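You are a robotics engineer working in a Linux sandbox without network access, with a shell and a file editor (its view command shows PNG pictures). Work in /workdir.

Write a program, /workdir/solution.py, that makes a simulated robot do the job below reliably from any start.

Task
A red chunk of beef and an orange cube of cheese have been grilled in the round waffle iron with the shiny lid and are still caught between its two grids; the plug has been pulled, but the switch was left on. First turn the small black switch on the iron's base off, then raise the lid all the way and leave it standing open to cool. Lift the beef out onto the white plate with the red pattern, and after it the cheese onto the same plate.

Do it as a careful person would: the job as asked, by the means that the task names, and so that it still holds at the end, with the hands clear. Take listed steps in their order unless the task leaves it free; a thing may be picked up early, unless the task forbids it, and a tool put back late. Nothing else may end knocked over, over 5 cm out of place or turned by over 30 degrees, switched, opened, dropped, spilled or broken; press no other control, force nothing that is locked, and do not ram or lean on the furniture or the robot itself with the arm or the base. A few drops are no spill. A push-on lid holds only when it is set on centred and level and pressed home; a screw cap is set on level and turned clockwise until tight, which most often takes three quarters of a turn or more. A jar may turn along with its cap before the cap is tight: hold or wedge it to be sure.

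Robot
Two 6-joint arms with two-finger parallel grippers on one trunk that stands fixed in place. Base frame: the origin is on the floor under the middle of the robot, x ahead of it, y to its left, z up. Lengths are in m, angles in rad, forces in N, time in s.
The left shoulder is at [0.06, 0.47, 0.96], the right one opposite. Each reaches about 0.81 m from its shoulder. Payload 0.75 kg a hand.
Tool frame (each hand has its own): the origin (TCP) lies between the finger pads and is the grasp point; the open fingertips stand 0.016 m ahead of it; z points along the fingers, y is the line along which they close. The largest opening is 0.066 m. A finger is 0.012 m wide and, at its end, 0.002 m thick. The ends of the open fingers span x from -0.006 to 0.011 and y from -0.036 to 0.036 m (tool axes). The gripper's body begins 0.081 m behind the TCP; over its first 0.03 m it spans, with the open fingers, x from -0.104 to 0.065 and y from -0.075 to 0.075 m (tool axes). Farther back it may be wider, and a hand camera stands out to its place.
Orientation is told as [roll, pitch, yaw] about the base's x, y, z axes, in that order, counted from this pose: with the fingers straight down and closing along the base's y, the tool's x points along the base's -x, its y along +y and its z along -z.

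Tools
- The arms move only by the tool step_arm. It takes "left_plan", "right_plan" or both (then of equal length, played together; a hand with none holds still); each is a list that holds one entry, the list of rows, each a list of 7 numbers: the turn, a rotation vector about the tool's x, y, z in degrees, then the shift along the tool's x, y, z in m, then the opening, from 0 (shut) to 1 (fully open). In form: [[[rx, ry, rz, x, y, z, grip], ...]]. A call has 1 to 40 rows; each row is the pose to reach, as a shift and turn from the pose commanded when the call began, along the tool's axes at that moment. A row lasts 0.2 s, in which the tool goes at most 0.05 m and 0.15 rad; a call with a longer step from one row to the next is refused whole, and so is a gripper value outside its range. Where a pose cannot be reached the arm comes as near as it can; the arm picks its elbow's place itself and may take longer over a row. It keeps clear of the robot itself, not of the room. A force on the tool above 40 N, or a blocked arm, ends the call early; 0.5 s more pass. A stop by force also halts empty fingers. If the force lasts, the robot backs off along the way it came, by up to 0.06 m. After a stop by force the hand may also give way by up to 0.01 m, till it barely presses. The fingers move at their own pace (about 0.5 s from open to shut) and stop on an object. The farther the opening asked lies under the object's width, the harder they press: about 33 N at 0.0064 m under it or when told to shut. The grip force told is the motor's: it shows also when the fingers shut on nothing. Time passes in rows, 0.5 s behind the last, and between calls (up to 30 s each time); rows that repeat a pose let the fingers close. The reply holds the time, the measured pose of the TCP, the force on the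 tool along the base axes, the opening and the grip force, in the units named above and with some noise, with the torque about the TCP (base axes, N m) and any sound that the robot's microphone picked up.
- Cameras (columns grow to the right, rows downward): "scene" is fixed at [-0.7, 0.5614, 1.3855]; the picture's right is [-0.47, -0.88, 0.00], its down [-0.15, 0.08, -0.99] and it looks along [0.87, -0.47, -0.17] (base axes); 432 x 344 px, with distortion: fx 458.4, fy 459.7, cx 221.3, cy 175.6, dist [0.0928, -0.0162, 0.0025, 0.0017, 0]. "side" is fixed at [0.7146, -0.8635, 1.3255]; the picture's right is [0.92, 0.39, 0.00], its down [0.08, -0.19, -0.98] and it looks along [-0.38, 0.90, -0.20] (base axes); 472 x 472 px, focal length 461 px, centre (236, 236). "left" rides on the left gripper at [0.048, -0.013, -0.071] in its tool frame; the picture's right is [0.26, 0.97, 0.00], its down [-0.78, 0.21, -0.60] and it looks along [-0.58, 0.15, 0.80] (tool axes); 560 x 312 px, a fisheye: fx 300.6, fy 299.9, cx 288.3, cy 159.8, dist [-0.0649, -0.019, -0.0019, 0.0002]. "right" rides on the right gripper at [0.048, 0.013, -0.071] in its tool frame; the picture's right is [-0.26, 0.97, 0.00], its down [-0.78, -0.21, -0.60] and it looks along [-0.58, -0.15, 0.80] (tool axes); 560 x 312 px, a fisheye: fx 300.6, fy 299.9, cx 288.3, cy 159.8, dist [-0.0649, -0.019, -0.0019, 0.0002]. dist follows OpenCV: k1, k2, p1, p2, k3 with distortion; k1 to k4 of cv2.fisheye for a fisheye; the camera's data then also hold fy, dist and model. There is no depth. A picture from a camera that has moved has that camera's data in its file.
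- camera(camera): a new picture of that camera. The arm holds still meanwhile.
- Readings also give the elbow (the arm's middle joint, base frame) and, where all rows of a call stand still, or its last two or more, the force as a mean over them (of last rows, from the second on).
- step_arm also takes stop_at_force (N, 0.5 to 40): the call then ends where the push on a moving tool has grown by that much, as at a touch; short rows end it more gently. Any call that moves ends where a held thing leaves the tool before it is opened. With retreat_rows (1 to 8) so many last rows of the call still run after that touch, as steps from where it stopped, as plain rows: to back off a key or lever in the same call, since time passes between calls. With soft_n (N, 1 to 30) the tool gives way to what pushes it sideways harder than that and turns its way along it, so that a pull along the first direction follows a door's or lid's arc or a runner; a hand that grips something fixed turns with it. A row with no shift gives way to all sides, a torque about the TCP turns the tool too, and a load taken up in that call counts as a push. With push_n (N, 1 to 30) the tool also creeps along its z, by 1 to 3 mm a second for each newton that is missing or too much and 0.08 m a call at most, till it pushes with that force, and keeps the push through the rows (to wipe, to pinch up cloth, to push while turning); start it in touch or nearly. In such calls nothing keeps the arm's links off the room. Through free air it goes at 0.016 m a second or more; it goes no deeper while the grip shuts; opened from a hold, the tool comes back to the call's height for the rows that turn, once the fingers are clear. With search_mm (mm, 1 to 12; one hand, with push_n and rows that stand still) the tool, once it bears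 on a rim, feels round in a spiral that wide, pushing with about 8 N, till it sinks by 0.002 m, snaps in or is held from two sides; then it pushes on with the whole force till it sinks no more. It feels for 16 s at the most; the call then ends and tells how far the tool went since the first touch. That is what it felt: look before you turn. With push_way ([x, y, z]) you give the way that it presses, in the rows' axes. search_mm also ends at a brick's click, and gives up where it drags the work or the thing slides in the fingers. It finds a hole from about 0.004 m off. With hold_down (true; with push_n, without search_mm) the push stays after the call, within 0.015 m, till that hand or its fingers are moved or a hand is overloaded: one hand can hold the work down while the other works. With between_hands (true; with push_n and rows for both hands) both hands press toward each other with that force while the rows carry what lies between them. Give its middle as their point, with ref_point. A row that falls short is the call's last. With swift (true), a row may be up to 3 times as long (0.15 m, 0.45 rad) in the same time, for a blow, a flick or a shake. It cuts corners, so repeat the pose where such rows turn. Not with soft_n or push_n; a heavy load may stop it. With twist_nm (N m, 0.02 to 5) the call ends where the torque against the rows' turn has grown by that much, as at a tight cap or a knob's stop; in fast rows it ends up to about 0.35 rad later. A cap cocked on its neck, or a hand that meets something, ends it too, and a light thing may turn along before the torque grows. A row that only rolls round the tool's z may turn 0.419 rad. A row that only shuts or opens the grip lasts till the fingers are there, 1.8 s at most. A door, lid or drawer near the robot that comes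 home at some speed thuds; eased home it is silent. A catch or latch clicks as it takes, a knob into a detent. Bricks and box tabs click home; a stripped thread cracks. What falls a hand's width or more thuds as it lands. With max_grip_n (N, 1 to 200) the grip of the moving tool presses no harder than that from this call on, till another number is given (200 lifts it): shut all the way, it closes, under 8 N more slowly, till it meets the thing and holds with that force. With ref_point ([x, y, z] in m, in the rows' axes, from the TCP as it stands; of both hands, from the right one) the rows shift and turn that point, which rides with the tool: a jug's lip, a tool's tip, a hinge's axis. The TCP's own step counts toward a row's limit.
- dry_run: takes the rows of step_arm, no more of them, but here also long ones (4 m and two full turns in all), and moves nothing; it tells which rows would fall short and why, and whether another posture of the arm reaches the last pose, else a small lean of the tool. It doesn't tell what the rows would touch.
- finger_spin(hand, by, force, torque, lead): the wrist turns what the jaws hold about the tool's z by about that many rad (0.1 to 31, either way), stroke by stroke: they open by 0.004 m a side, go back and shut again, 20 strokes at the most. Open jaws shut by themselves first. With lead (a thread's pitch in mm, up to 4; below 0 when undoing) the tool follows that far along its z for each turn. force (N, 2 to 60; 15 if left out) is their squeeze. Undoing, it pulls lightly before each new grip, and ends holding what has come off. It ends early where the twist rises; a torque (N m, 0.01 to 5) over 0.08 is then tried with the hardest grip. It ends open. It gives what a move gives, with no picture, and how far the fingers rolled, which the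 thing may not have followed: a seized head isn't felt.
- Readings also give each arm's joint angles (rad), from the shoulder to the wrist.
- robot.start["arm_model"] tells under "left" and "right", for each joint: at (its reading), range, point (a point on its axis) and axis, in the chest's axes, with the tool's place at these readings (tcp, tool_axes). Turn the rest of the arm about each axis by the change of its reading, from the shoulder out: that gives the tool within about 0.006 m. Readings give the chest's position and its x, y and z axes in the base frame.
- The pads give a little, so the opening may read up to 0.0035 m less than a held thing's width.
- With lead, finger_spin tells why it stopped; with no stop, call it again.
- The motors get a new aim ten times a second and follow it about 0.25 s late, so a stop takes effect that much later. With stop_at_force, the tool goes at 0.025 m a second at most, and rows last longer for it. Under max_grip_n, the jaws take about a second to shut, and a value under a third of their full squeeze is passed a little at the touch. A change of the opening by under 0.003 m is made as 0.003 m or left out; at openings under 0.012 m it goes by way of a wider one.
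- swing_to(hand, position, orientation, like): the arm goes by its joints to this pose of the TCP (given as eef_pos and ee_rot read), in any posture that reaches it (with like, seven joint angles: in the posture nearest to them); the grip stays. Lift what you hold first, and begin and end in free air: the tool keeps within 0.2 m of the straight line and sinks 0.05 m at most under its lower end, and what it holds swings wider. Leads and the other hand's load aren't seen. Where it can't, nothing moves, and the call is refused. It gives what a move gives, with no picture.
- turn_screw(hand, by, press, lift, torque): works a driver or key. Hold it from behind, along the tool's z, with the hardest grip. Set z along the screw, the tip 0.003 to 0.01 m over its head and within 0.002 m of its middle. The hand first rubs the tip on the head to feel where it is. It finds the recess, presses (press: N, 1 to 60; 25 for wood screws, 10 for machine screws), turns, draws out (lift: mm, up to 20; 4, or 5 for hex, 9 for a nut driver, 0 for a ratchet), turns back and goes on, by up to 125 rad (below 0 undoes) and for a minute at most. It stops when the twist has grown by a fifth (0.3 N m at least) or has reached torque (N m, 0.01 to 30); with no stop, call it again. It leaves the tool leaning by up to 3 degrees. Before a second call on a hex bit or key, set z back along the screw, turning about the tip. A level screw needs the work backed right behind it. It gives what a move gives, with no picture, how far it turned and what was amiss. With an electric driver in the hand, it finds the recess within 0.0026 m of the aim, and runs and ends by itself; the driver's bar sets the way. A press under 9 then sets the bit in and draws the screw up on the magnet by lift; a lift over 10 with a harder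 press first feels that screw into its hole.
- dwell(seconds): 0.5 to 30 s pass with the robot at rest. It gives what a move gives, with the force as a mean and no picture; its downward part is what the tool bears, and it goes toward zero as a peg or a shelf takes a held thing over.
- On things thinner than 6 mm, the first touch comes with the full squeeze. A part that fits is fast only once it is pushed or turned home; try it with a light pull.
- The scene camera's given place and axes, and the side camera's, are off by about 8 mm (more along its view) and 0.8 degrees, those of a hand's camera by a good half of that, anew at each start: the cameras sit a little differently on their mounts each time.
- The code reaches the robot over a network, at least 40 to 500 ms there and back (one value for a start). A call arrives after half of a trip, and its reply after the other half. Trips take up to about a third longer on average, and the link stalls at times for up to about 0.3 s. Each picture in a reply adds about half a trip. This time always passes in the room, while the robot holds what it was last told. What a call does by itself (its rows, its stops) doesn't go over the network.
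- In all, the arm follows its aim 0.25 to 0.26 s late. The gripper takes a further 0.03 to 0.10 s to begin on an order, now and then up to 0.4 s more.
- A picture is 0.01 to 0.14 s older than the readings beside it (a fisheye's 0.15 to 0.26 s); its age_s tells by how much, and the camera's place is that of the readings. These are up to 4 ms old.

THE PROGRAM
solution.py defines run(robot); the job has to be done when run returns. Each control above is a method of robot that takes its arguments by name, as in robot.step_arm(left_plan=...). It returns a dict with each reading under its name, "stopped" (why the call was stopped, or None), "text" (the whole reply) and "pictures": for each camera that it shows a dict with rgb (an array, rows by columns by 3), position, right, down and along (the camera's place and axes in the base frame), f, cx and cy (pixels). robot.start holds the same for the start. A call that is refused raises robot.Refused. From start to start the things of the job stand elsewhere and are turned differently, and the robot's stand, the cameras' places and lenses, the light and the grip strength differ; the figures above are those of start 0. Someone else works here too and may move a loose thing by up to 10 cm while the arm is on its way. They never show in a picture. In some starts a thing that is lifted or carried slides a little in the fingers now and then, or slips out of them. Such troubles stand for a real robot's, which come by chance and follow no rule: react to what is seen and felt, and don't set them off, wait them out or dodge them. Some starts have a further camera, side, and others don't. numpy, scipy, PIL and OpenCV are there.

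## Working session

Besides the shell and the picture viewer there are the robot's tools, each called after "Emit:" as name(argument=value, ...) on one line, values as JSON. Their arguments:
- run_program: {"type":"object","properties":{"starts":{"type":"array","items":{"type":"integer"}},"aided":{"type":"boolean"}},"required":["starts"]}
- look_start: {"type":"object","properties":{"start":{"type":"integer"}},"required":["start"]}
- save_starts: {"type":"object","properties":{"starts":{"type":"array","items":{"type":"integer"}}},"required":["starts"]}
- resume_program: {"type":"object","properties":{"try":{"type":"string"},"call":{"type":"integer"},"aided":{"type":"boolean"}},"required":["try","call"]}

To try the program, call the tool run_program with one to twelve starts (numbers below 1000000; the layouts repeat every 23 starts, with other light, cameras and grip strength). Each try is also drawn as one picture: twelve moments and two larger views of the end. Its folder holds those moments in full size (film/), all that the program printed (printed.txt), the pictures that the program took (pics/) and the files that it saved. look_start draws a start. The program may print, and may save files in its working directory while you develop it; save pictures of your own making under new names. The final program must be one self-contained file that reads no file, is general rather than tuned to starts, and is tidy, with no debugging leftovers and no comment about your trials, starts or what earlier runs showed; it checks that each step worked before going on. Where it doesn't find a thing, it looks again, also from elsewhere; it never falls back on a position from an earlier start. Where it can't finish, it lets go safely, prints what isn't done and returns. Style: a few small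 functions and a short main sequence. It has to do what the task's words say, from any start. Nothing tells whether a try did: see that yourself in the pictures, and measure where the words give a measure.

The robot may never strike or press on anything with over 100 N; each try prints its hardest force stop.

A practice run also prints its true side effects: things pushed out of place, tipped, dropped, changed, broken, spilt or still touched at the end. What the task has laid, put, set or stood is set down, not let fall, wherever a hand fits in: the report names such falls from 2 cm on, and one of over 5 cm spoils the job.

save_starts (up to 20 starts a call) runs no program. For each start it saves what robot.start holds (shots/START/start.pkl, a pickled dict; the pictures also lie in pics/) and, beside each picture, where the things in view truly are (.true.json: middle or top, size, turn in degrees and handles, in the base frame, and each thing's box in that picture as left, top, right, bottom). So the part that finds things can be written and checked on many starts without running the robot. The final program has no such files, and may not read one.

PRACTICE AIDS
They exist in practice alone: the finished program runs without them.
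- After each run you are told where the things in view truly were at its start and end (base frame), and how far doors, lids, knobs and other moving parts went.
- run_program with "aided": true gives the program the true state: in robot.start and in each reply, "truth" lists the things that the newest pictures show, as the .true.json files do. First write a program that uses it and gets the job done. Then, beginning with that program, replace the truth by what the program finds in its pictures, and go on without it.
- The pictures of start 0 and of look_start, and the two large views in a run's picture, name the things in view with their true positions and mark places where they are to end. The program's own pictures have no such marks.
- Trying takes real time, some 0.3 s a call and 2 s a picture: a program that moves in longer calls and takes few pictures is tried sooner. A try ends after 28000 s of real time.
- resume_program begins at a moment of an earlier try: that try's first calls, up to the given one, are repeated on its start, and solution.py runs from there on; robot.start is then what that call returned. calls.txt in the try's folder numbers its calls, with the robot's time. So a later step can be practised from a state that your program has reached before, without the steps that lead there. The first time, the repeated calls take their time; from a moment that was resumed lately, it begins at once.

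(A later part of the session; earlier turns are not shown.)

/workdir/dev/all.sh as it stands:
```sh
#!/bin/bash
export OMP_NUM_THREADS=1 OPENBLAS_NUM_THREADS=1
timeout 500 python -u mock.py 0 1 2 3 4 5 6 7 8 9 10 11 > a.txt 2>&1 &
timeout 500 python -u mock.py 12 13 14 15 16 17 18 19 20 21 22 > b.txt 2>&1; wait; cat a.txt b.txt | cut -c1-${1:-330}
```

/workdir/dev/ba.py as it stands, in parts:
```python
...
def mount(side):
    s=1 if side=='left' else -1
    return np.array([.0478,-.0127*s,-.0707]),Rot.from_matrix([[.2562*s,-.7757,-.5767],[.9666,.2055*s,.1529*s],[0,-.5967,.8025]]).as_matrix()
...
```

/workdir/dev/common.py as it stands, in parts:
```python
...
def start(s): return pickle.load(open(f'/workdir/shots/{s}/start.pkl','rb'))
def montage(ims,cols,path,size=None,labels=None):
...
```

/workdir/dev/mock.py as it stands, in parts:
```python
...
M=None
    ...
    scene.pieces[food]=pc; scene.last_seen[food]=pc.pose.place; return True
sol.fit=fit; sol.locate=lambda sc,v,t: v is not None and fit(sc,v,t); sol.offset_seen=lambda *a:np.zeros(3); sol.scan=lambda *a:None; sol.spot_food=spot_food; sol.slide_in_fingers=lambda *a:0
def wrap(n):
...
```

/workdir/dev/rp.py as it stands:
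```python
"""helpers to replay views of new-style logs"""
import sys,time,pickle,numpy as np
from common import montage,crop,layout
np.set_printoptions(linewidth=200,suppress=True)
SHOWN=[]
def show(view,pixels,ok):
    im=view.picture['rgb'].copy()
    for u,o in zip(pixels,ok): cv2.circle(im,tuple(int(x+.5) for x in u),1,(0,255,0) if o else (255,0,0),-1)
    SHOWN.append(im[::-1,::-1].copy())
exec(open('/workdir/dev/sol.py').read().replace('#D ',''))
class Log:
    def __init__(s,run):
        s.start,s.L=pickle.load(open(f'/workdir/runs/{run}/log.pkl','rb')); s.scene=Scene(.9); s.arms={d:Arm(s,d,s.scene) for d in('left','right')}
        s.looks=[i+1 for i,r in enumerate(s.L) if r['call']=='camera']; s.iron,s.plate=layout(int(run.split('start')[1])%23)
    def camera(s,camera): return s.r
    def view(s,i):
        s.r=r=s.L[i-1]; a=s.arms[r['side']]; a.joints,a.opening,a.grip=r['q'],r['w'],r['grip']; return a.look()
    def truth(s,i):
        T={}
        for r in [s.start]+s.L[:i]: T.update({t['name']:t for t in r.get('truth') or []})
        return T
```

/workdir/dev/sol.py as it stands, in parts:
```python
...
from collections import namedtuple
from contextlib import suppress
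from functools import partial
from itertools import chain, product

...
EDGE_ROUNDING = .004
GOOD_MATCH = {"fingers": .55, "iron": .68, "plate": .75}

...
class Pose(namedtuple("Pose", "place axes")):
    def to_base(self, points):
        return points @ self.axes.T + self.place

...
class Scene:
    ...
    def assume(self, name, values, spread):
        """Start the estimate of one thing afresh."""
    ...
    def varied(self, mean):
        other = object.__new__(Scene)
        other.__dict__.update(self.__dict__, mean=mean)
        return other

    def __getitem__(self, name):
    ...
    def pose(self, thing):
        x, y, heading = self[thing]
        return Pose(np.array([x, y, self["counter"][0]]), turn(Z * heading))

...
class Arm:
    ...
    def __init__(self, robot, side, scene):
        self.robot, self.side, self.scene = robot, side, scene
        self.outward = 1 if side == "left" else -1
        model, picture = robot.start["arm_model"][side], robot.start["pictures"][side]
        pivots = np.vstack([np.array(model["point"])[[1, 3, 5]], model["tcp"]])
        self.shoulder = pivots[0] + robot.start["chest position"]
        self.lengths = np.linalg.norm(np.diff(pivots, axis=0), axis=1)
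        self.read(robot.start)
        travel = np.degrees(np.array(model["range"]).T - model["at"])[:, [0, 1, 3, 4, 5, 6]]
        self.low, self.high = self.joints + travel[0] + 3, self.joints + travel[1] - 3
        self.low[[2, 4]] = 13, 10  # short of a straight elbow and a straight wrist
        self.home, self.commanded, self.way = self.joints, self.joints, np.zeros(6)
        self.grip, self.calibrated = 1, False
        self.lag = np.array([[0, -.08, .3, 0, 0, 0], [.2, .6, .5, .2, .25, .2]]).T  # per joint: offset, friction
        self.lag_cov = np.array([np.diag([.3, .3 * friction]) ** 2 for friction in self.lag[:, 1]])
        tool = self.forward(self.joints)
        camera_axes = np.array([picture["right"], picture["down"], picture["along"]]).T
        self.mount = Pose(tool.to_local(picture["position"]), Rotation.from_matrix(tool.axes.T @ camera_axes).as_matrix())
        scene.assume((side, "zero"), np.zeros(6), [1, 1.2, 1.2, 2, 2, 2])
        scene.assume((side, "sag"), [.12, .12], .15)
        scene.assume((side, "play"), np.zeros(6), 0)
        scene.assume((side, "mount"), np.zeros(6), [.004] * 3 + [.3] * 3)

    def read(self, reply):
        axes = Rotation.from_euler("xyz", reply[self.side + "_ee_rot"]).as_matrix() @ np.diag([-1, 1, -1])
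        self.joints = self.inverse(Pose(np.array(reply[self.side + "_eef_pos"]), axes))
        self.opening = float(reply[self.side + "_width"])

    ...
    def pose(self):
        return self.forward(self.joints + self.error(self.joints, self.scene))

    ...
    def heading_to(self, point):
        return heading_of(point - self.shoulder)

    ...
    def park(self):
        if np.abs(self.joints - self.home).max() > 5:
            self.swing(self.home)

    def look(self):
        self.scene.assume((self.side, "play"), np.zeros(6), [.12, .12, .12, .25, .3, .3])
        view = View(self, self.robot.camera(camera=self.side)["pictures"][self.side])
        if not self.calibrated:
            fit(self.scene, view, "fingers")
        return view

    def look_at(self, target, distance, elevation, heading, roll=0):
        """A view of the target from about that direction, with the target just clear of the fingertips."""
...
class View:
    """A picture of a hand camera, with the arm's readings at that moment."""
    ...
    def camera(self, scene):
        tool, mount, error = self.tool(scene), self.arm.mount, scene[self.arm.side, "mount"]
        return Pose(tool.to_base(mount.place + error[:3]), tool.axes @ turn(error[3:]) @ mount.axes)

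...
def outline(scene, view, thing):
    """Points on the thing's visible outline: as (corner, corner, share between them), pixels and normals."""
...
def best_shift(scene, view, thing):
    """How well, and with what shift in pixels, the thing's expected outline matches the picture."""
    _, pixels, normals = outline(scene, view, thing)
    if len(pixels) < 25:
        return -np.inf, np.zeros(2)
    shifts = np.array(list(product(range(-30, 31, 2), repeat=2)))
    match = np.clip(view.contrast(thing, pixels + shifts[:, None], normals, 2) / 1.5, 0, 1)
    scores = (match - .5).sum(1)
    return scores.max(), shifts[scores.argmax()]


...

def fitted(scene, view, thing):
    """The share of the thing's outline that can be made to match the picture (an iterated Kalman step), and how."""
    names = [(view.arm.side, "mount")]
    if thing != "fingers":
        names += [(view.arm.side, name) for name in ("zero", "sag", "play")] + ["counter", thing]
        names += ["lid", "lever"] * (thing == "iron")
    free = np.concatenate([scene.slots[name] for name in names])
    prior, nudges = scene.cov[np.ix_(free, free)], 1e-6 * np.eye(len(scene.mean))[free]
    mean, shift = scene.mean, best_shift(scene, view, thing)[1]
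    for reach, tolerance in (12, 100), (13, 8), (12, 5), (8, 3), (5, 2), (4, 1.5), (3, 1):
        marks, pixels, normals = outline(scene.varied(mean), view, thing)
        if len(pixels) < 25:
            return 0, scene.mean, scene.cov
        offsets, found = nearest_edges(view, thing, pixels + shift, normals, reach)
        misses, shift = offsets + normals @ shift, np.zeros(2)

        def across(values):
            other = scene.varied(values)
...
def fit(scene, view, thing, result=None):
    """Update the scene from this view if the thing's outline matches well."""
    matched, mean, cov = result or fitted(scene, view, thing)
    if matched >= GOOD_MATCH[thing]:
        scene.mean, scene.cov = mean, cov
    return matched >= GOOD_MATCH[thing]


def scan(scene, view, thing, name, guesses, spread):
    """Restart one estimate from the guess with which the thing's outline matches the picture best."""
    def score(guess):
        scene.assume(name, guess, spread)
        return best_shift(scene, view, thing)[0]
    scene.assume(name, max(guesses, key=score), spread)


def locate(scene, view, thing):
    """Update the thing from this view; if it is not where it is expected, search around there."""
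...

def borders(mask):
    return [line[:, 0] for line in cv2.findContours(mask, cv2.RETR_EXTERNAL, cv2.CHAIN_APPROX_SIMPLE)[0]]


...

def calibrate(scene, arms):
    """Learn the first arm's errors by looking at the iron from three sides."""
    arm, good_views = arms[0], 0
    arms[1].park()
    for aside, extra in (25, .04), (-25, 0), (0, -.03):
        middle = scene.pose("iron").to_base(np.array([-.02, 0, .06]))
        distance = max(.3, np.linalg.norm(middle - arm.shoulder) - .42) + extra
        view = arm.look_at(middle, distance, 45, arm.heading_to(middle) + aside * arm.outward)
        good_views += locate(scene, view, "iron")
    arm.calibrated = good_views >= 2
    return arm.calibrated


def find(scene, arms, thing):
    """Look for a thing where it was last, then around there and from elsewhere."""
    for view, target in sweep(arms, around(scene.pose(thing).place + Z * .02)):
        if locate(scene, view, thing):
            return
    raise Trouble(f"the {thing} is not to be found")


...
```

```bash
cd /workdir; grep -E "T #|switch_is_off|!!|lid_is_open" runs/013_start27/debug.txt | head -16 | cut -c1-130; for s in 81 70 86 74 75 78 85; do echo == $s; grep -E "T #|switch_is_off|lid_is_open" runs/013_start$s/debug.txt | awk '/lid_is_open.*True/{print; exit} /T #|switch_is_off.*True/{print}' | cut -c1-120; done
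```

```text
switch_is_off [] -> False | iron [0.5563 0.2864 1.2579] lid 5.2 lever 24.3 plate 
 lT #14 [0.429 0.278 0.944] err [ 7.5 -2.6 24.2] q [-44 -78 123  91  35 -34] F [-4  2 28] w 0.0
 lT #18 [0.42  0.281 0.937] err [ 5.6 -2.1 22.4] q [-45 -78 125  92  36 -37] F [-5  5 28] w 0.0
  !! stopped in row 8 (left hand): the force on the tool passed its limit at 40 N (the readings are from after the stop); the comm
 lT #21 [0.42  0.28  0.938] err [ 3.9 -3.1 28.3] q [-45 -78 124  91  36 -36] F [-4  3  1] w 0.0
switch_is_off [] -> True | iron [0.5565 0.2859 0.9715] lid 5.3 lever -22.5 plate 
lid_is_open [] -> False | iron [0.5565 0.2859 0.9715] lid 5.3 lever -22.5 plate 
 lT #35 [0.708 0.297 1.215] err [-0.2 11.8 11.3] q [-23 -50  51  96  30  -9] F [-17   7   2] w 0.0122
lid_is_open [] -> True | iron [0.5559 0.2845 1.1444] lid 97.8 lever -24.1 plate 
 lT #64 [ 0.581 -0.058  0.925] err [-0.3 -0.4 -1.2] q [-46 -23  29   0  28  -5] F [-23  23  -1] w 0.0329
 lT #86 [ 0.605 -0.015  0.925] err [ 0.8 -0.5 -1. ] q [-41 -24  28  -7  35   4] F [-26  21  -4] w 0.0295
== 81
 lT #15 [0.366 0.179 0.938] err [ 4.7 -1.  14.2] q [-61 -75 119  89  38 -29] F [-3 -1 20] w 0.0
 lT #19 [0.359 0.179 0.93 ] err [ 2.6 -2.5 10.6] q [-62 -75 120  89  38 -30] F [ 3 -1 16] w 0.0
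switch_is_off [] -> True | iron [0.497  0.181  0.2371] lid 5.4 lever -26.1 plate 
 lT #34 [0.649 0.176 1.206] err [ 0.9 -3.  -3.4] q [-35 -54  57 102  30  -9] F [-26  14  -8] w 0.0148
lid_is_open [] -> True | iron [ 0.4981  0.1855 -2.3655] lid 99.4 lever -25.5 plate 
== 70
 lT #14 [0.418 0.173 0.934] err [ 2.2 -2.5  9.4] q [-54 -69 110  90  36 -28] F [-1  0 14] w 0.0
switch_is_off [] -> True | iron [ 0.5515  0.1766 -0.2043] lid 5.5 lever -25.7 plate 
 lT #27 [0.701 0.169 1.212] err [-2.1 -4.1  1.8] q [-33 -40  33  88  31   6] F [-20  13  -4] w 0.0152
lid_is_open [] -> True | iron [ 0.5512  0.1793 -2.7124] lid 99.6 lever -25.1 plate 
== 86
 lT #14 [0.317 0.125 0.931] err [ 1.7 -0.8  7.4] q [-70 -73 117  88  40 -31] F [-1  1 14] w 0.0
switch_is_off [] -> True | iron [ 0.4495  0.1227 -0.455 ] lid 5.4 lever -24.7 plate 
 lT #27 [0.601 0.114 1.204] err [-0.  -4.2 -5.1] q [-42 -57  61 106  33 -13] F [-18  14  -6] w 0.0147
lid_is_open [] -> True | iron [ 0.45    0.1238 -1.2567] lid 99.5 lever -25.6 plate 
== 74
 lT #14 [0.414 0.271 0.932] err [ 2.6 -0.6  7.7] q [-47 -78 124  94  36 -31] F [-2  1 14] w 0.0
switch_is_off [] -> True | iron [ 0.5457  0.273  -0.728 ] lid 5.4 lever -26.2 plate 
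 lT #27 [0.698 0.266 1.205] err [ 0.4 -1.9 -5.8] q [-27 -52  53 102  30  -7] F [-23   6  -7] w 0.0151
lid_is_open [] -> True | iron [ 0.5459  0.2741 -2.599 ] lid 99.2 lever -26.0 plate 
== 75
 lT #14 [0.418 0.28  0.932] err [1.3 0.1 8. ] q [-45 -78 123  91  36 -34] F [-2  2 14] w 0.0
switch_is_off [] -> True | iron [0.5506 0.2843 0.4308] lid 5.4 lever -25.8 plate 
 lT #27 [0.703 0.281 1.204] err [ 0.5 -1.4 -5. ] q [-25 -51  52  98  32 -10] F [-27  10  -8] w 0.0152
lid_is_open [] -> True | iron [ 0.5504  0.2855 -1.2964] lid 99.3 lever -25.6 plate 
== 78
 lT #22 [0.269 0.181 0.933] err [ 1.2 -1.7  6.8] q [-77 -83 130  82  45 -40] F [-3  2 14] w 0.0
switch_is_off [] -> True | iron [0.4027 0.1816 0.1418] lid 5.4 lever -26.2 plate 
 lT #35 [0.555 0.177 1.199] err [  1.3  -3.1 -11.3] q [-41 -71  81 109  36 -28] F [-20  14 -13] w 0.015
lid_is_open [] -> True | iron [ 0.4024  0.1836 -0.445 ] lid 99.4 lever -26.5 plate 
== 85
 lT #16 [0.308 0.123 0.935] err [ 1.1 -3.2  9.9] q [-72 -74 118  89  38 -33] F [-1 -3 14] w 0.0
 lT #18 [0.307 0.128 0.931] err [ 0.8 -1.7 11.4] q [-72 -74 119  90  37 -35] F [-6  7 18] w 0.0
switch_is_off [] -> True | iron [ 0.4417  0.1229 -0.1793] lid 5.4 lever -24.8 plate 
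 lT #31 [0.592 0.116 1.207] err [-1.1 -3.4 -3.7] q [-43 -58  64 108  30 -18] F [-20  15  -8] w 0.0147
lid_is_open [] -> True | iron [ 0.4423  0.1249 -1.558 ] lid 99.2 lever -25.5 plate 
```

```bash
cd /workdir/dev; head -30 ../runs/013_start27/debug.txt | cut -c1-120; cat > t10.py <<'E'
import rp,glob,sys
from rp import *
P=print; rp.print=lambda *a: None
for d in sorted(glob.glob('../runs/01[23]_*')):
    L=Log(d.split('/')[-1]); sc=L.scene; sc.assume('iron',[*L.iron,0],[.02,.02,3]); n=0
    for i in L.looks[:8]:
        side=L.L[i-1]['side']
        if L.L[i-1]['grip']<1: break
        v=L.view(i)
        if fit(sc,v,'iron'): n+=1; sd=side
        if n==5: break
    P(d[-11:],n,sd[0],'mount',(sc[sd,'mount']*([1000]*3+[1]*3)).round(1),'zero',sc[sd,'zero'].round(1),'sag',sc[sd,'sag'].round(2),'ctr %.4f'%sc['counter'][0])
E
OMP_NUM_THREADS=1 python t10.py
```

```text
 l  #1 [0.311 0.32  1.25 ] err [ 0.5 -0.6  1.8] q [-27 -86  48  -7 118   4] F [ -8   5 -18] w 0.066
 look #2
   fit fingers 95 matched 0.77 surprise 7.2
   fit iron 102 matched 0.75 surprise 3.3
   fit iron 106 matched 0.43 surprise 3.0
   fit iron 127 matched 0.50 surprise 1.1
   fit iron 105 matched 0.40 surprise 4.4
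   fit iron 129 matched 0.43 surprise 1.7
 l  #3 [0.353 0.265 1.153] err [-0.1  1.1  0.3] q [-39 -89  75   5  86 -37] F [2 0 8] w 0.066
 look #4
   fit fingers 96 matched 0.86 surprise 1.2
   fit iron 134 matched 0.81 surprise 7.0
 l  #5 [0.443 0.396 1.122] err [-0.7  0.4  0.4] q [ -2 -80  70 -23  89  46] F [-14  -1 -10] w 0.066
 look #6
   fit fingers 96 matched 0.75 surprise 0.1
   fit iron 177 matched 0.90 surprise 7.8
 l  #7 [0.419 0.338 1.099] err [-0.5  2.2 -0.2] q [-16 -86  83 -12  75  11] F [-12   5  -7] w 0.066
 look #8
   fit fingers 96 matched 0.75 surprise 0.1
   fit iron 157 matched 0.82 surprise 0.6
find_iron [] ->  | iron [0.5592 0.2887 2.0762] lid 5.3 lever 25.3 plate 
 l  #9 [0.367 0.349 1.015] err [ 0.7 -1.1  0.6] q [ -37 -108  135   68   27   19] F [ 8 -5  2] w 0.066
 look #10
   fit iron 133 matched 0.86 surprise 4.2
   fit iron 130 matched 0.85 surprise 0.1
switch_is_off [] -> False | iron [0.5563 0.2864 1.2579] lid 5.2 lever 24.3 plate 
 l  #11 [0.365 0.28  0.962] err [ 0.9  1.4 -1.3] q [-54 -88 127  72  42 -22] F [-4 10 -1] w 0.066
 grip [0] {} -> 0.0 6.5
 l  #13 [0.421 0.28  0.953] err [-1.  -0.5  0. ] q [-44 -80 121  77  35 -21] F [-10   6   1] w 0.0
 lT #14 [0.429 0.278 0.944] err [ 7.5 -2.6 24.2] q [-44 -78 123  91  35 -34] F [-4  2 28] w 0.0
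012_start27 5 l mount [ 3.3 -4.6 -4.  -0.2 -0.2 -1. ] zero [-0.3 -0.6 -0.2  4.2  1.3 -0.3] sag [0.01 0.08] ctr 0.8936
012_start41 5 r mount [ 3.2 -2.  -3.6  0.1 -0.  -0.3] zero [-0.3 -0.5 -0.5  3.9  0.4 -0.1] sag [0.09 0.07] ctr 0.8992
012_start54 5 l mount [ 0.5 -0.5  4.1 -0.4 -0.   0.1] zero [-0.1 -0.3  0.2  1.6 -0.5  0.4] sag [0.05 0.1 ] ctr 0.8987
012_start56 5 l mount [-0.4  3.3  5.5 -0.2  0.1  0.2] zero [-0.2 -0.3  0.1  1.6  1.1  0.2] sag [-0.03  0.08] ctr 0.8996
012_start58 5 l mount [-3.4  4.6 11.  -0.1 -0.1  0.1] zero [ 0.  -0.4 -0.1  0.3  1.3 -2.9] sag [0.05 0.08] ctr 0.8998
012_start60 5 l mount [-4.1 -2.6  2.9 -0.2 -0.  -0.1] zero [-0.3  0.  -0.2  3.6 -0.5 -1.8] sag [0.04 0.08] ctr 0.8983
012_start65 5 l mount [-0.7  3.2  1.2  0.1 -0.2 -0.6] zero [ 0.  -0.2 -0.2  0.4 -0.1  1. ] sag [0.08 0.1 ] ctr 0.8982
012_start68 5 l mount [-6.6 -0.6  6.8  0.1 -0.1 -0.2] zero [-0.2 -0.4 -0.2  3.1  0.1 -2.2] sag [0.08 0.1 ] ctr 0.8995
013_start27 5 l mount [ 3.3 -4.6 -4.  -0.1 -0.2 -1. ] zero [-0.3 -0.5 -0.2  4.2  1.3 -0.5] sag [0.   0.05] ctr 0.8943
013_start70 5 l mount [-3.4  2.6  5.5  0.  -0.   0.1] zero [ 0.  -0.5  0.3 -1.5 -0.9  0.5] sag [-0.03  0.11] ctr 0.8998
013_start74 5 l mount [ 2.6 -3.1 -4.3 -0.1  0.  -0.2] zero [ 0.3 -0.4 -0.3 -2.5  0.9 -1.7] sag [0.09 0.07] ctr 0.8996
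013_start75 5 l mount [-2.2  0.3 -6.7 -0.5 -0.3  0.5] zero [-0.1 -0.6  0.3  1.1 -0.4  1.4] sag [0.07 0.09] ctr 0.8986
013_start78 5 l mount [-7.3 -0.1  7.7 -0.  -0.3  0.1] zero [-0.1 -0.3  0.   2.1 -0.1  4.7] sag [0.01 0.1 ] ctr 0.8996
013_start81 5 l mount [-4.  -2.7  4.5 -0.  -0.2  0.3] zero [ 0.1 -0.3 -0.2  0.3  1.2 -2.7] sag [0.06 0.1 ] ctr 0.8994
013_start85 5 l mount [-6.5 -1.7  2.7 -0.1  0.1 -0.1] zero [ 0.3 -0.2 -0.7 -2.5  2.6  2.7] sag [0.08 0.08] ctr 0.8998
013_start86 5 l mount [ 0.8  1.4  0.8  0.1  0.2 -0.4] zero [ 0.  -0.  -0.6 -1.1 -0.4 -0.1] sag [0.05 0.07] ctr 0.8993
```

```bash
cd /workdir/dev; cat > t11.py <<'E'
import rp,glob,sys
from rp import *
P=print; rp.print=lambda *a: None
ims=[]
for run,i in (('013_start27',4),('013_start27',6),('013_start75',4),('013_start74',4)):
    L=Log(run); sc=L.scene
    for k in L.looks:
        if k<=i: del SHOWN[:]; v=L.view(k)
    P(run,{k:v.picture[k] for k in ('f','fy','cx','cy','dist')}, v.opening)
    im=v.picture['rgb'].astype(float); im=(255*(im/255)**.6).astype(np.uint8)
    _,px,_=outline(sc,v,'fingers'); big=cv2.resize(im,None,fx=3,fy=3,interpolation=cv2.INTER_CUBIC)
    for u in px: cv2.circle(big,tuple(int(3*x+1.5) for x in u),1,(0,255,0),-1)
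    lo=px.min(0)*3; hi=px.max(0)*3; P(lo/3,hi/3)
    y0=int(lo[1]-30); ims.append(big[max(0,y0):max(0,y0)+300,200:1600][::-1,::-1])
montage(ims,1,'m1.png')
E
OMP_NUM_THREADS=1 python t11.py
```

```text
013_start27 {'f': 300.6, 'fy': 299.9, 'cx': 288.3, 'cy': 159.8, 'dist': array([-0.0649, -0.019 , -0.0019,  0.0002])} 0.066
[127.31150917  78.49295393] [461.81924758 228.54363165]
013_start27 {'f': 300.6, 'fy': 299.9, 'cx': 288.3, 'cy': 159.8, 'dist': array([-0.0649, -0.019 , -0.0019,  0.0002])} 0.066
[127.28124415  78.37625732] [461.8245214  228.49776652]
013_start75 {'f': 300.6, 'fy': 299.9, 'cx': 288.3, 'cy': 159.8, 'dist': array([-0.0649, -0.019 , -0.0019,  0.0002])} 0.0659
[134.59210677  67.06232799] [442.24574333 200.57846253]
013_start74 {'f': 300.6, 'fy': 299.9, 'cx': 288.3, 'cy': 159.8, 'dist': array([-0.0649, -0.019 , -0.0019,  0.0002])} 0.066
[141.25924266  85.84727392] [444.59679238 220.08183269]
```

View /workdir/dev/m1.png

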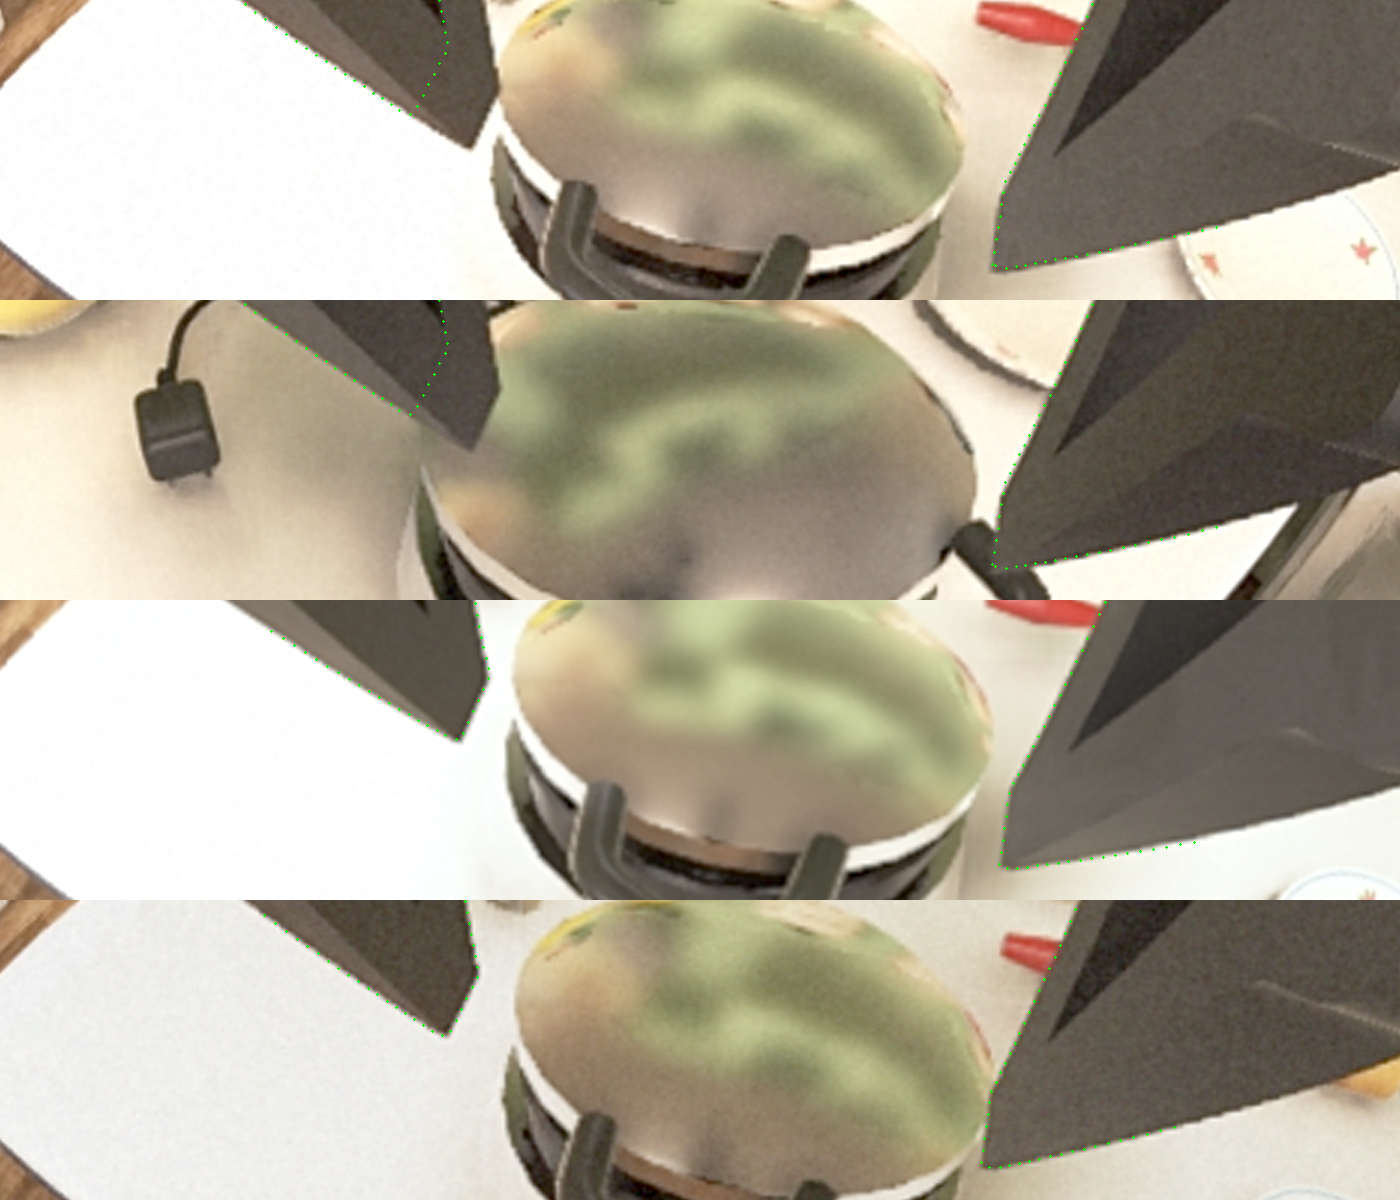

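```bash
cd /workdir/dev; cat > t12.py <<'E'
import rp,glob,sys
from rp import *
P=print; rp.print=lambda *a: None; rp.show=lambda *a: None
SP=[.004]*3+[.3]*3
tot=[]
for d in sorted(glob.glob('../runs/01[123]_*')):
    L=Log(d.split('/')[-1]); sc=L.scene
    for a in L.arms.values(): a.calibrated=True
    home={s:a.joints for s,a in L.arms.items()}
    for side,a in L.arms.items():
        looks=[i for i in L.looks if L.L[i-1]['side']==side and L.L[i-1]['grip']==1][:4]
        if len(looks)<3: continue
        a.joints,a.opening,a.grip=home[side],.066,1
        views=[View(a,L.start['pictures'][side])]+[L.view(i) for i in looks]
        res=[]
        for v in views:
            sc.assume((side,'mount'),np.zeros(6),SP); m0,mean0,_=fitted(sc,v,'fingers')
            scan(sc,v,'fingers',(side,'mount'),[np.r_[a.mount.axes[:,2]*x,0,0,0] for x in np.arange(-.015,.016,.003)],SP)
            m1,mean1,_=fitted(sc,v,'fingers'); sl=sc.slots[side,'mount'][:3]
            res.append((m0,mean0[sl]*1000,m1,mean1[sl]*1000))
        ref=max(res,key=lambda r:r[2])[3]
        P(d[-11:],side[0],ref.round(0),' '.join('%.2f/%.0f>%.2f/%.0f'%(r[0],np.linalg.norm(r[1]-ref),r[2],np.linalg.norm(r[3]-ref)) for r in res))
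E
OMP_NUM_THREADS=1 python t12.py
```

```text
011_start23 l [1. 0. 1.] 0.89/0>0.89/0 1.00/0>1.00/0 0.97/0>0.97/0 0.90/0>0.90/0 0.87/0>0.87/0
011_start25 l [3. 1. 1.] 1.00/0>1.00/0 0.93/0>0.93/0 0.72/0>0.72/0 1.00/0>1.00/0 0.99/0>0.99/0
011_start25 r [3. 2. 1.] 1.00/0>1.00/0 0.95/0>0.95/0 0.96/0>0.96/0 0.90/0>0.90/0 0.91/0>0.91/0
011_start27 l [  8.  -1. -17.] 0.76/13>1.00/0 0.78/14>0.99/0 0.86/14>0.98/0 0.69/14>0.87/0 0.64/14>0.88/0
011_start35 l [ 6. -4. -6.] 0.99/0>0.98/0 0.88/0>0.87/0 0.99/0>0.99/0 0.93/0>0.93/0 0.94/0>0.94/0
011_start35 r [2. 2. 3.] 0.72/0>0.72/0 0.80/0>0.80/0 0.96/0>0.96/0 0.90/0>0.90/0 0.91/0>0.91/0
011_start36 l [-3.  1.  1.] 0.87/1>0.87/1 1.00/0>1.00/0 0.96/0>0.96/0 1.00/0>1.00/0 1.00/0>1.00/0
011_start36 r [ 4.  2. -2.] 0.89/0>0.89/0 0.97/0>0.97/0 0.92/0>0.92/0 1.00/0>1.00/0 0.99/0>0.99/0
011_start37 l [ 2. -2.  3.] 0.97/0>0.97/0 0.92/0>0.92/0 0.98/0>0.98/0 0.89/0>0.89/0 0.94/0>0.94/0
011_start37 r [-6. -0.  4.] 0.61/3>0.60/3 0.63/6>0.70/0 0.77/0>0.77/0 0.47/11>0.43/1 1.00/0>1.00/0
011_start41 l [0. 3. 3.] 1.00/0>1.00/0 0.98/1>0.98/0 0.85/0>0.86/0 1.00/0>1.00/1 0.98/0>0.98/0
011_start41 r [ 3. -2. -4.] 1.00/0>1.00/0 0.92/0>0.92/0 1.00/0>1.00/0 0.97/0>0.97/0 0.84/0>0.84/0
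011_start42 l [ 1. -2. -0.] 0.97/0>0.97/0 0.63/0>0.63/0 1.00/0>1.00/0 0.92/0>0.92/0 0.86/0>0.86/0
011_start42 r [0. 0. 4.] 0.89/1>0.87/1 0.63/0>0.62/0 0.96/0>0.96/0 0.78/0>0.85/13
012_start27 l [  8.  -1. -17.] 0.76/13>1.00/0 0.76/14>1.00/0 0.85/14>0.98/0 0.74/14>0.85/0 0.75/14>0.95/0
012_start41 r [ 3. -2. -4.] 1.00/0>1.00/0 1.00/0>1.00/0 1.00/0>1.00/0 0.77/0>0.77/0 0.89/0>0.91/0
012_start54 l [ 0. -0.  4.] 0.99/0>0.99/0 0.97/0>0.97/0 1.00/0>1.00/0 0.91/0>0.92/0 0.90/0>0.90/0
012_start56 l [-0.  3.  6.] 0.98/0>0.98/0 0.98/0>0.98/0 0.99/0>0.99/0 0.90/0>0.89/0 0.97/0>0.97/0
012_start58 l [-3.  5. 11.] 0.62/8>0.88/0 0.93/0>0.92/0 0.71/3>1.00/0 0.51/15>0.92/0 0.66/9>0.94/0
012_start58 r [-3.  0.  0.] 0.70/0>0.71/0 0.98/0>0.98/0 0.67/9>0.64/15 0.74/0>0.91/14 1.00/0>1.00/0
012_start60 l [-4. -2.  3.] 0.98/0>0.98/0 0.92/0>0.91/0 0.98/0>0.98/0 0.84/0>0.84/0 0.84/0>0.84/0
012_start60 r [-3.  2.  1.] 0.84/1>0.84/1 0.96/0>0.96/0 1.00/0>1.00/0 0.56/4>0.50/15 0.66/1>0.82/13
012_start65 l [-1.  3.  1.] 0.98/0>0.98/0 0.94/0>0.94/0 1.00/0>1.00/0 0.85/0>0.85/0 0.82/0>0.81/0
012_start65 r [ 9.  3. -4.] 0.64/12>0.83/1 0.67/13>0.93/0 0.61/14>0.61/14 0.70/12>0.70/12 0.71/13>1.00/0
012_start68 l [-7. -1.  7.] 0.54/14>0.98/0 0.94/0>0.94/0 0.97/0>0.97/0 0.89/0>0.89/0 0.83/0>0.83/0
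013_start27 l [  8.  -1. -17.] 0.76/13>1.00/0 0.77/14>1.00/0 0.84/14>0.98/0 0.77/14>0.88/0 0.76/14>0.95/0
013_start70 l [-3.  2.  5.] 0.98/0>0.98/0 0.98/0>0.98/0 0.98/0>0.98/0 0.91/0>0.91/0 0.84/0>0.84/0
013_start74 l [ 3. -3. -4.] 0.95/0>0.95/0 0.98/0>0.98/0 1.00/0>1.00/0 0.91/0>0.91/0 0.95/0>0.95/0
013_start75 l [-2.  0. -7.] 0.98/0>0.98/0 0.97/0>0.95/0 0.99/0>0.99/0 0.88/0>0.88/0 0.95/0>0.95/0
013_start78 l [-8. -0.  8.] 0.65/10>0.98/0 1.00/0>1.00/0 0.97/0>0.97/0 1.00/0>1.00/0 0.49/16>0.74/0
013_start81 l [-4. -3.  4.] 0.95/0>0.95/0 0.91/0>0.91/0 0.98/0>0.98/0 0.90/0>0.90/0 0.85/0>0.85/0
013_start81 r [ -5. -11.   1.] 0.63/0>0.61/11 0.86/0>0.87/12 0.48/7>0.69/13 0.55/0>0.75/12 0.99/0>0.99/0
013_start85 l [-6. -1.  3.] 1.00/0>1.00/0 0.97/0>0.96/0 0.99/0>0.99/0 0.79/0>0.79/0 0.81/0>0.82/0
013_start86 l [1. 2. 1.] 0.99/0>0.99/0 0.96/0>0.96/0 1.00/0>1.00/0 0.87/0>0.87/0 0.85/0>0.85/0
```

```bash
cd /workdir/dev; python - <<'E'
s=open('sol.py').read()
def rep(a,b,n=1):
    global s
    assert s.count(a)==n,(a,s.count(a))
    s=s.replace(a,b)
def between(a,b,new):
    global s
    i=s.index(a); j=s.index(b,i) if b else len(s); s=s[:i]+new+s[j:]
rep('[.004] * 3 + [.3] * 3','[.006] * 3 + [.3] * 3')
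rep('''    def look(self):
        self.scene.assume((self.side, "play"), np.zeros(6), [.12, .12, .12, .25, .3, .3])
        view = View(self, self.robot.camera(camera=self.side)["pictures"][self.side])
        if not self.calibrated:
            fit(self.scene, view, "fingers")
        return view
''','''    def forget_play(self):
        """The joints' play is another in each posture."""
        self.scene.assume((self.side, "play"), np.zeros(6), [.12, .12, .12, .25, .3, .3])

    def look(self):
        self.forget_play()
        return View(self, self.robot.camera(camera=self.side)["pictures"][self.side])
''')
rep('''    shifts = np.array(list(product(range(-30, 31, 2), repeat=2)))
''','''    reach = 50 if thing == "fingers" else 30
    shifts = np.array(list(product(range(-reach, reach + 1, 2), repeat=2)))
''')
rep('def fitted(scene, view, thing):','def fitted(scene, view, thing, guess=None):')
rep('''    mean, shift = scene.mean, best_shift(scene, view, thing)[1]
''','''    mean = scene.mean if guess is None else guess
    shift = best_shift(scene.varied(mean), view, thing)[1]
''')
rep('''def borders(mask):''','''def fit_fingers(scene, views):
    """Learn where the camera sits from the open fingers, which stay dark while the background changes."""
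    view, results = copy(views[0]), []
    view.brightness = np.max([each.brightness for each in views], axis=0)
    for depth in np.linspace(-.024, .024, 9):
        guess = scene.mean.copy()
        guess[scene.slots[view.arm.side, "mount"][:3]] = depth * view.arm.mount.axes[:, 2]
        results.append(fitted(scene, view, "fingers", guess))
    return fit(scene, view, "fingers", max(results, key=lambda result: result[0]))


def borders(mask):''')
between('def calibrate(','def find(','''def calibrate(scene, arms):
    """Learn the first arm's errors by looking at its fingers and at the iron from three sides."""
    arm, middle = arms[0], scene.pose("iron").to_base(np.array([-.02, 0, .06]))
    arms[1].park()
    distance = max(.3, np.linalg.norm(middle - arm.shoulder) - .42)
    views = [arm.look_at(middle, distance + extra, 45, arm.heading_to(middle) + aside * arm.outward)
             for aside, extra in ((25, .04), (-25, 0), (0, -.03))]
    views, good_views = [view for view in views if view], 0
    if fit_fingers(scene, [arm.first_view] + views):
        for view in views:
            arm.forget_play()
            good_views += locate(scene, view, "iron")
    arm.calibrated = good_views >= 2
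    return arm.calibrated


''')
rep('''        scene.assume((side, "zero")''','''        self.first_view = View(self, picture)
        scene.assume((side, "zero")''')
rep('from contextlib import suppress\n','from contextlib import suppress\nfrom copy import copy\n')
rep('''        other = object.__new__(Scene)
        other.__dict__.update(self.__dict__, mean=mean)
        return other
''','''        other = copy(self)
        other.mean = mean
        return other
''')
open('sol.py','w').write(s)
E
cat > t12.py <<'E'
import rp,glob,sys
from rp import *
P=print; rp.print=lambda *a: None; rp.show=lambda *a: None
R=[]; f0=rp.fitted
def f(*a): r=f0(*a); R.append(r); return r
rp.fitted=f
for d in sorted(glob.glob('../runs/01[123]_*')):
    L=Log(d.split('/')[-1]); sc=L.scene
    for side,a in L.arms.items():
        looks=[i for i in L.looks if L.L[i-1]['side']==side and L.L[i-1]['grip']==1][:4]
        if len(looks)<3: continue
        views=[L.view(i) for i in looks]; out=''
        for vs in (views[:1],views[:3],views[1:]):
            sc.assume((side,'mount'),np.zeros(6),[.006]*3+[.3]*3); del R[:]
            fit_fingers(sc,[a.first_view]+vs); m=sc[side,'mount'][:3]*1000
            other=max([r[0] for r in R if np.linalg.norm(r[1][sc.slots[side,'mount'][:3]]*1000-m)>3]+[0])
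            out+=' | %s %.2f (%.2f)'%(m.round().astype(int),max(r[0] for r in R),other)
        P(d[-11:],side[0],out)
E
time OMP_NUM_THREADS=1 python t12.py
```

```text
011_start23 l  | [1 0 1] 0.97 (0.86) | [1 0 2] 1.00 (0.73) | [1 0 1] 1.00 (0.68)
011_start25 l  | [3 1 1] 1.00 (0.82) | [3 1 1] 1.00 (0.82) | [3 1 1] 1.00 (0.49)
011_start25 r  | [3 2 1] 1.00 (0.84) | [4 2 1] 1.00 (0.83) | [3 2 1] 1.00 (0.83)
011_start27 l  | [  8  -1 -17] 1.00 (0.80) | [  8  -1 -17] 1.00 (0.80) | [  8  -1 -17] 1.00 (0.80)
011_start35 l  | [ 6 -3 -6] 1.00 (0.84) | [ 6 -4 -6] 1.00 (0.82) | [ 6 -4 -6] 1.00 (0.78)
011_start35 r  | [2 2 3] 0.95 (0.79) | [2 2 3] 1.00 (0.86) | [2 2 3] 1.00 (0.82)
011_start36 l  | [-3  1  0] 1.00 (0.52) | [-3  1  1] 1.00 (0.78) | [-3  1  0] 1.00 (0.78)
011_start36 r  | [ 5  2 -2] 0.99 (0.47) | [ 4  2 -2] 1.00 (0.79) | [ 5  2 -2] 1.00 (0.80)
011_start37 l  | [ 2 -2  3] 1.00 (0.81) | [ 2 -2  3] 1.00 (0.81) | [ 2 -2  3] 1.00 (0.82)
011_start37 r  | [-6  0  3] 0.76 (0.65) | [-6  0  3] 0.92 (0.78) | [-6  0  3] 1.00 (0.78)
011_start41 l  | [0 3 4] 1.00 (0.80) | [0 3 4] 1.00 (0.81) | [0 3 4] 1.00 (0.72)
011_start41 r  | [ 3 -2 -4] 1.00 (0.82) | [ 3 -2 -4] 1.00 (0.82) | [ 3 -2 -4] 1.00 (0.89)
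011_start42 l  | [ 1 -2  0] 0.95 (0.80) | [ 1 -2  0] 1.00 (0.80) | [ 1 -2  0] 1.00 (0.82)
011_start42 r  | [0 0 4] 0.97 (0.79) | [0 0 4] 1.00 (0.82) | [0 0 4] 1.00 (0.83)
012_start27 l  | [  8  -1 -17] 1.00 (0.78) | [  8  -1 -17] 1.00 (0.78) | [  8  -1 -17] 1.00 (0.80)
012_start41 r  | [ 3 -2 -4] 1.00 (0.83) | [ 3 -2 -4] 1.00 (0.90) | [ 3 -2 -3] 1.00 (0.90)
012_start54 l  | [1 0 4] 1.00 (0.80) | [0 0 4] 1.00 (0.80) | [0 0 4] 1.00 (0.80)
012_start56 l  | [0 3 6] 1.00 (0.76) | [0 3 6] 1.00 (0.75) | [0 3 6] 1.00 (0.76)
012_start58 l  | [-3  5 11] 0.96 (0.80) | [-3  5 11] 1.00 (0.80) | [-3  5 11] 1.00 (0.80)
012_start58 r  | [-3  0  0] 0.99 (0.84) | [-3  0  0] 0.99 (0.92) | [-3  0  0] 1.00 (0.92)
012_start60 l  | [-4 -2  3] 1.00 (0.81) | [-4 -2  3] 1.00 (0.80) | [-4 -2  3] 1.00 (0.80)
012_start60 r  | [-3  2  0] 1.00 (0.86) | [-3  2  0] 1.00 (0.88) | [-3  2  0] 1.00 (0.58)
012_start65 l  | [-1  4  1] 1.00 (0.81) | [-1  4  1] 1.00 (0.80) | [-1  4  1] 1.00 (0.81)
012_start65 r  | [ 9  3 -4] 0.89 (0.65) | [ 9  3 -4] 0.92 (0.68) | [ 9  3 -4] 1.00 (0.75)
012_start68 l  | [-7 -1  7] 1.00 (0.76) | [-7 -1  7] 1.00 (0.79) | [-7 -1  7] 1.00 (0.79)
013_start27 l  | [  8  -1 -17] 1.00 (0.78) | [  8  -1 -17] 1.00 (0.78) | [  8  -1 -17] 1.00 (0.80)
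013_start70 l  | [-3  3  6] 1.00 (0.74) | [-4  2  6] 1.00 (0.73) | [-4  2  6] 1.00 (0.74)
013_start74 l  | [ 3 -3 -4] 1.00 (0.71) | [ 3 -3 -4] 1.00 (0.73) | [ 3 -3 -4] 1.00 (0.73)
013_start75 l  | [-2  1 -7] 1.00 (0.77) | [-2  1 -7] 1.00 (0.77) | [-2  1 -7] 1.00 (0.78)
013_start78 l  | [-8  0  8] 1.00 (0.79) | [-8  0  8] 1.00 (0.79) | [-8  0  8] 1.00 (0.79)
013_start81 l  | [-4 -3  4] 1.00 (0.79) | [-4 -3  4] 1.00 (0.79) | [-4 -3  5] 1.00 (0.78)
013_start81 r  | [ -5 -11   1] 0.87 (0.83) | [-9 -8 12] 0.88 (0.86) | [ -5 -11   1] 1.00 (0.88)
013_start85 l  | [-6 -1  3] 1.00 (0.84) | [-6 -1  3] 1.00 (0.84) | [-6 -1  3] 1.00 (0.86)
013_start86 l  | [1 2 1] 0.99 (0.80) | [1 2 1] 1.00 (0.80) | [1 2 1] 1.00 (0.80)
real	2m3.743s
user	2m1.327s
sys	0m4.211s
```

```bash
cd /workdir/dev; cat > t11.py <<'E'
import rp,glob,sys
from rp import *
P=print; rp.print=lambda *a: None
L=Log('013_start81'); sc=L.scene; a=L.arms['right']
looks=[i for i in L.looks if L.L[i-1]['side']=='right' and L.L[i-1]['grip']==1][:4]
vs=[a.first_view]+[L.view(i) for i in looks]
ims=[v.picture['rgb'][::-1,::-1] for v in vs]
c=np.max([v.brightness for v in vs[:4]],axis=0); ims.append(np.uint8(np.dstack([c*16]*3).clip(0,255))[::-1,::-1])
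montage(ims,2,'m1.png',labels=['start']+looks+['max'])
E
OMP_NUM_THREADS=1 python t11.py
```

```text
(no output)
```

View /workdir/dev/m1.png

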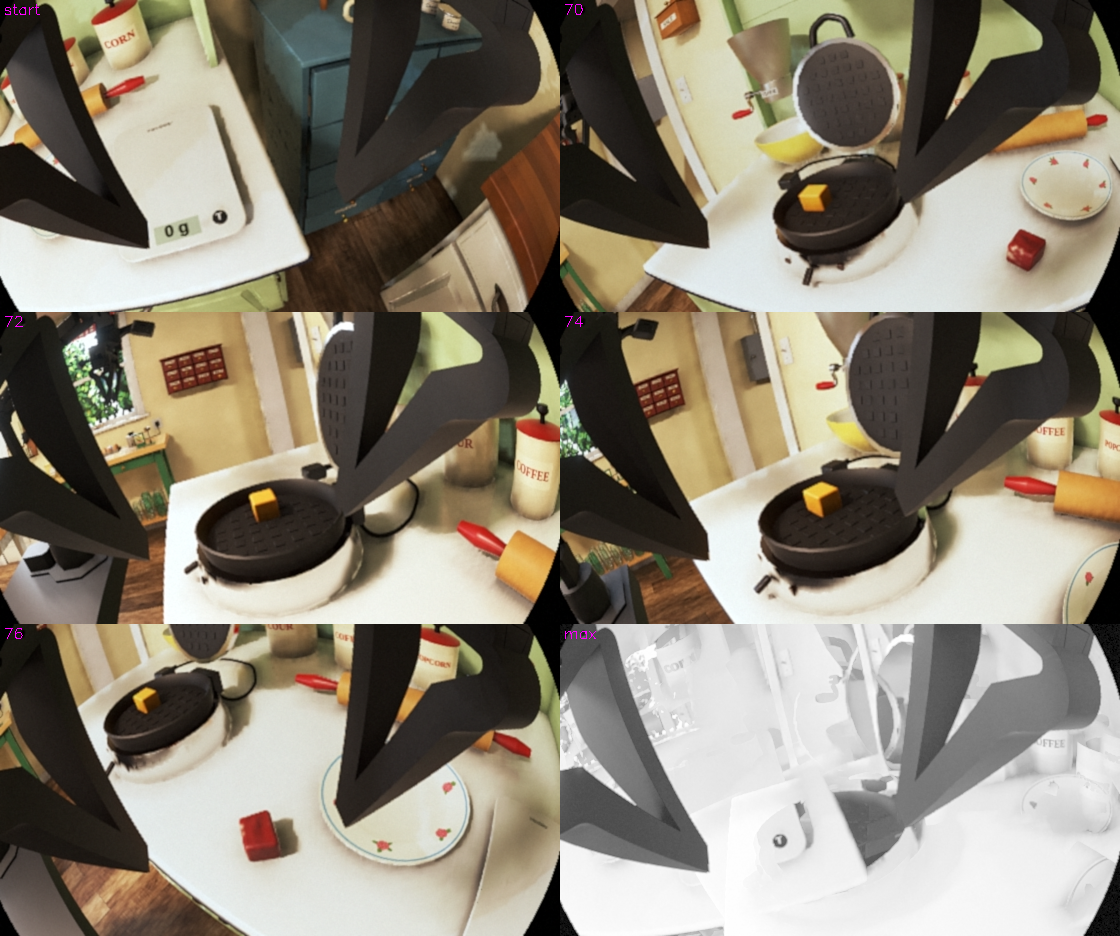

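```bash
cd /workdir/dev; python - <<'E'
s=open('sol.py').read()
def rep(a,b,n=1):
    global s
    assert s.count(a)==n,(a,s.count(a))
    s=s.replace(a,b)
def between(a,b,new):
    global s
    i=s.index(a); j=s.index(b,i) if b else len(s); s=s[:i]+new+s[j:]
between('def calibrate(','def find(','''def calibrate(scene, arms):
    """Learn the first arm's errors by looking at its fingers over the counter and at the iron from three sides."""
    arm, middle = arms[0], scene.pose("iron").to_base(np.array([-.02, 0, .06]))
    arms[1].park()
    beside = middle + Y * .2 * arm.outward
    plain = arm.look_at(beside, .32, 50, arm.heading_to(beside))
    distance = max(.3, np.linalg.norm(middle - arm.shoulder) - .42)
    views = [arm.look_at(middle, distance + extra, 45, arm.heading_to(middle) + aside * arm.outward)
             for aside, extra in ((-25, 0), (25, .04), (0, -.03))]
    good_views = 0
    if fit_fingers(scene, [view for view in (arm.first_view, plain, *views) if view]):
        for view in views:
            arm.forget_play()
            good_views += locate(scene, view, "iron")
    arm.calibrated = good_views >= 2
    return arm.calibrated


''')
rep('"fingers": .55','"fingers": .75')
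open('sol.py','w').write(s)
m=open('mock.py').read()
m=m.replace("sol.fit=fit;","sol.fit_fingers=lambda sc,vs:(M.notes.append('views %d'%len(vs)) if len(vs)<5 else 0) or True; sol.fit=fit;")
open('mock.py','w').write(m)
E
./all.sh 400 | grep -E "views|tight|LIMIT|LONG|Stop|Try|Error" | cut -c1-200
```

```text
     tight {'set_down/body/iron': 0, 'set_down/body/plate': 5, 'let_go/body/iron': -1, 'let_go/body/plate': 5}
     tight {'set_down/body/plate': 3, 'set_down/body/lid': 7, 'let_go/body/plate': 3}
     tight {'set_down/body/plate': 3, 'let_go/body/plate': 3}
     tight {'set_down/body/plate': 5, 'let_go/body/plate': 5}
     tight {'pick_up/fing/iron': -1, 'pick_up/body/iron': -2, 'set_down/body/iron': 1}
     tight {'set_down/body/plate': 5, 'let_go/body/plate': 5}
     tight {'set_down/body/iron': 0, 'let_go/body/iron': 0}
     tight {'set_down/body/plate': 4, 'let_go/body/plate': 4}
     tight {'set_down/body/plate': 5, 'let_go/body/plate': 5}
```

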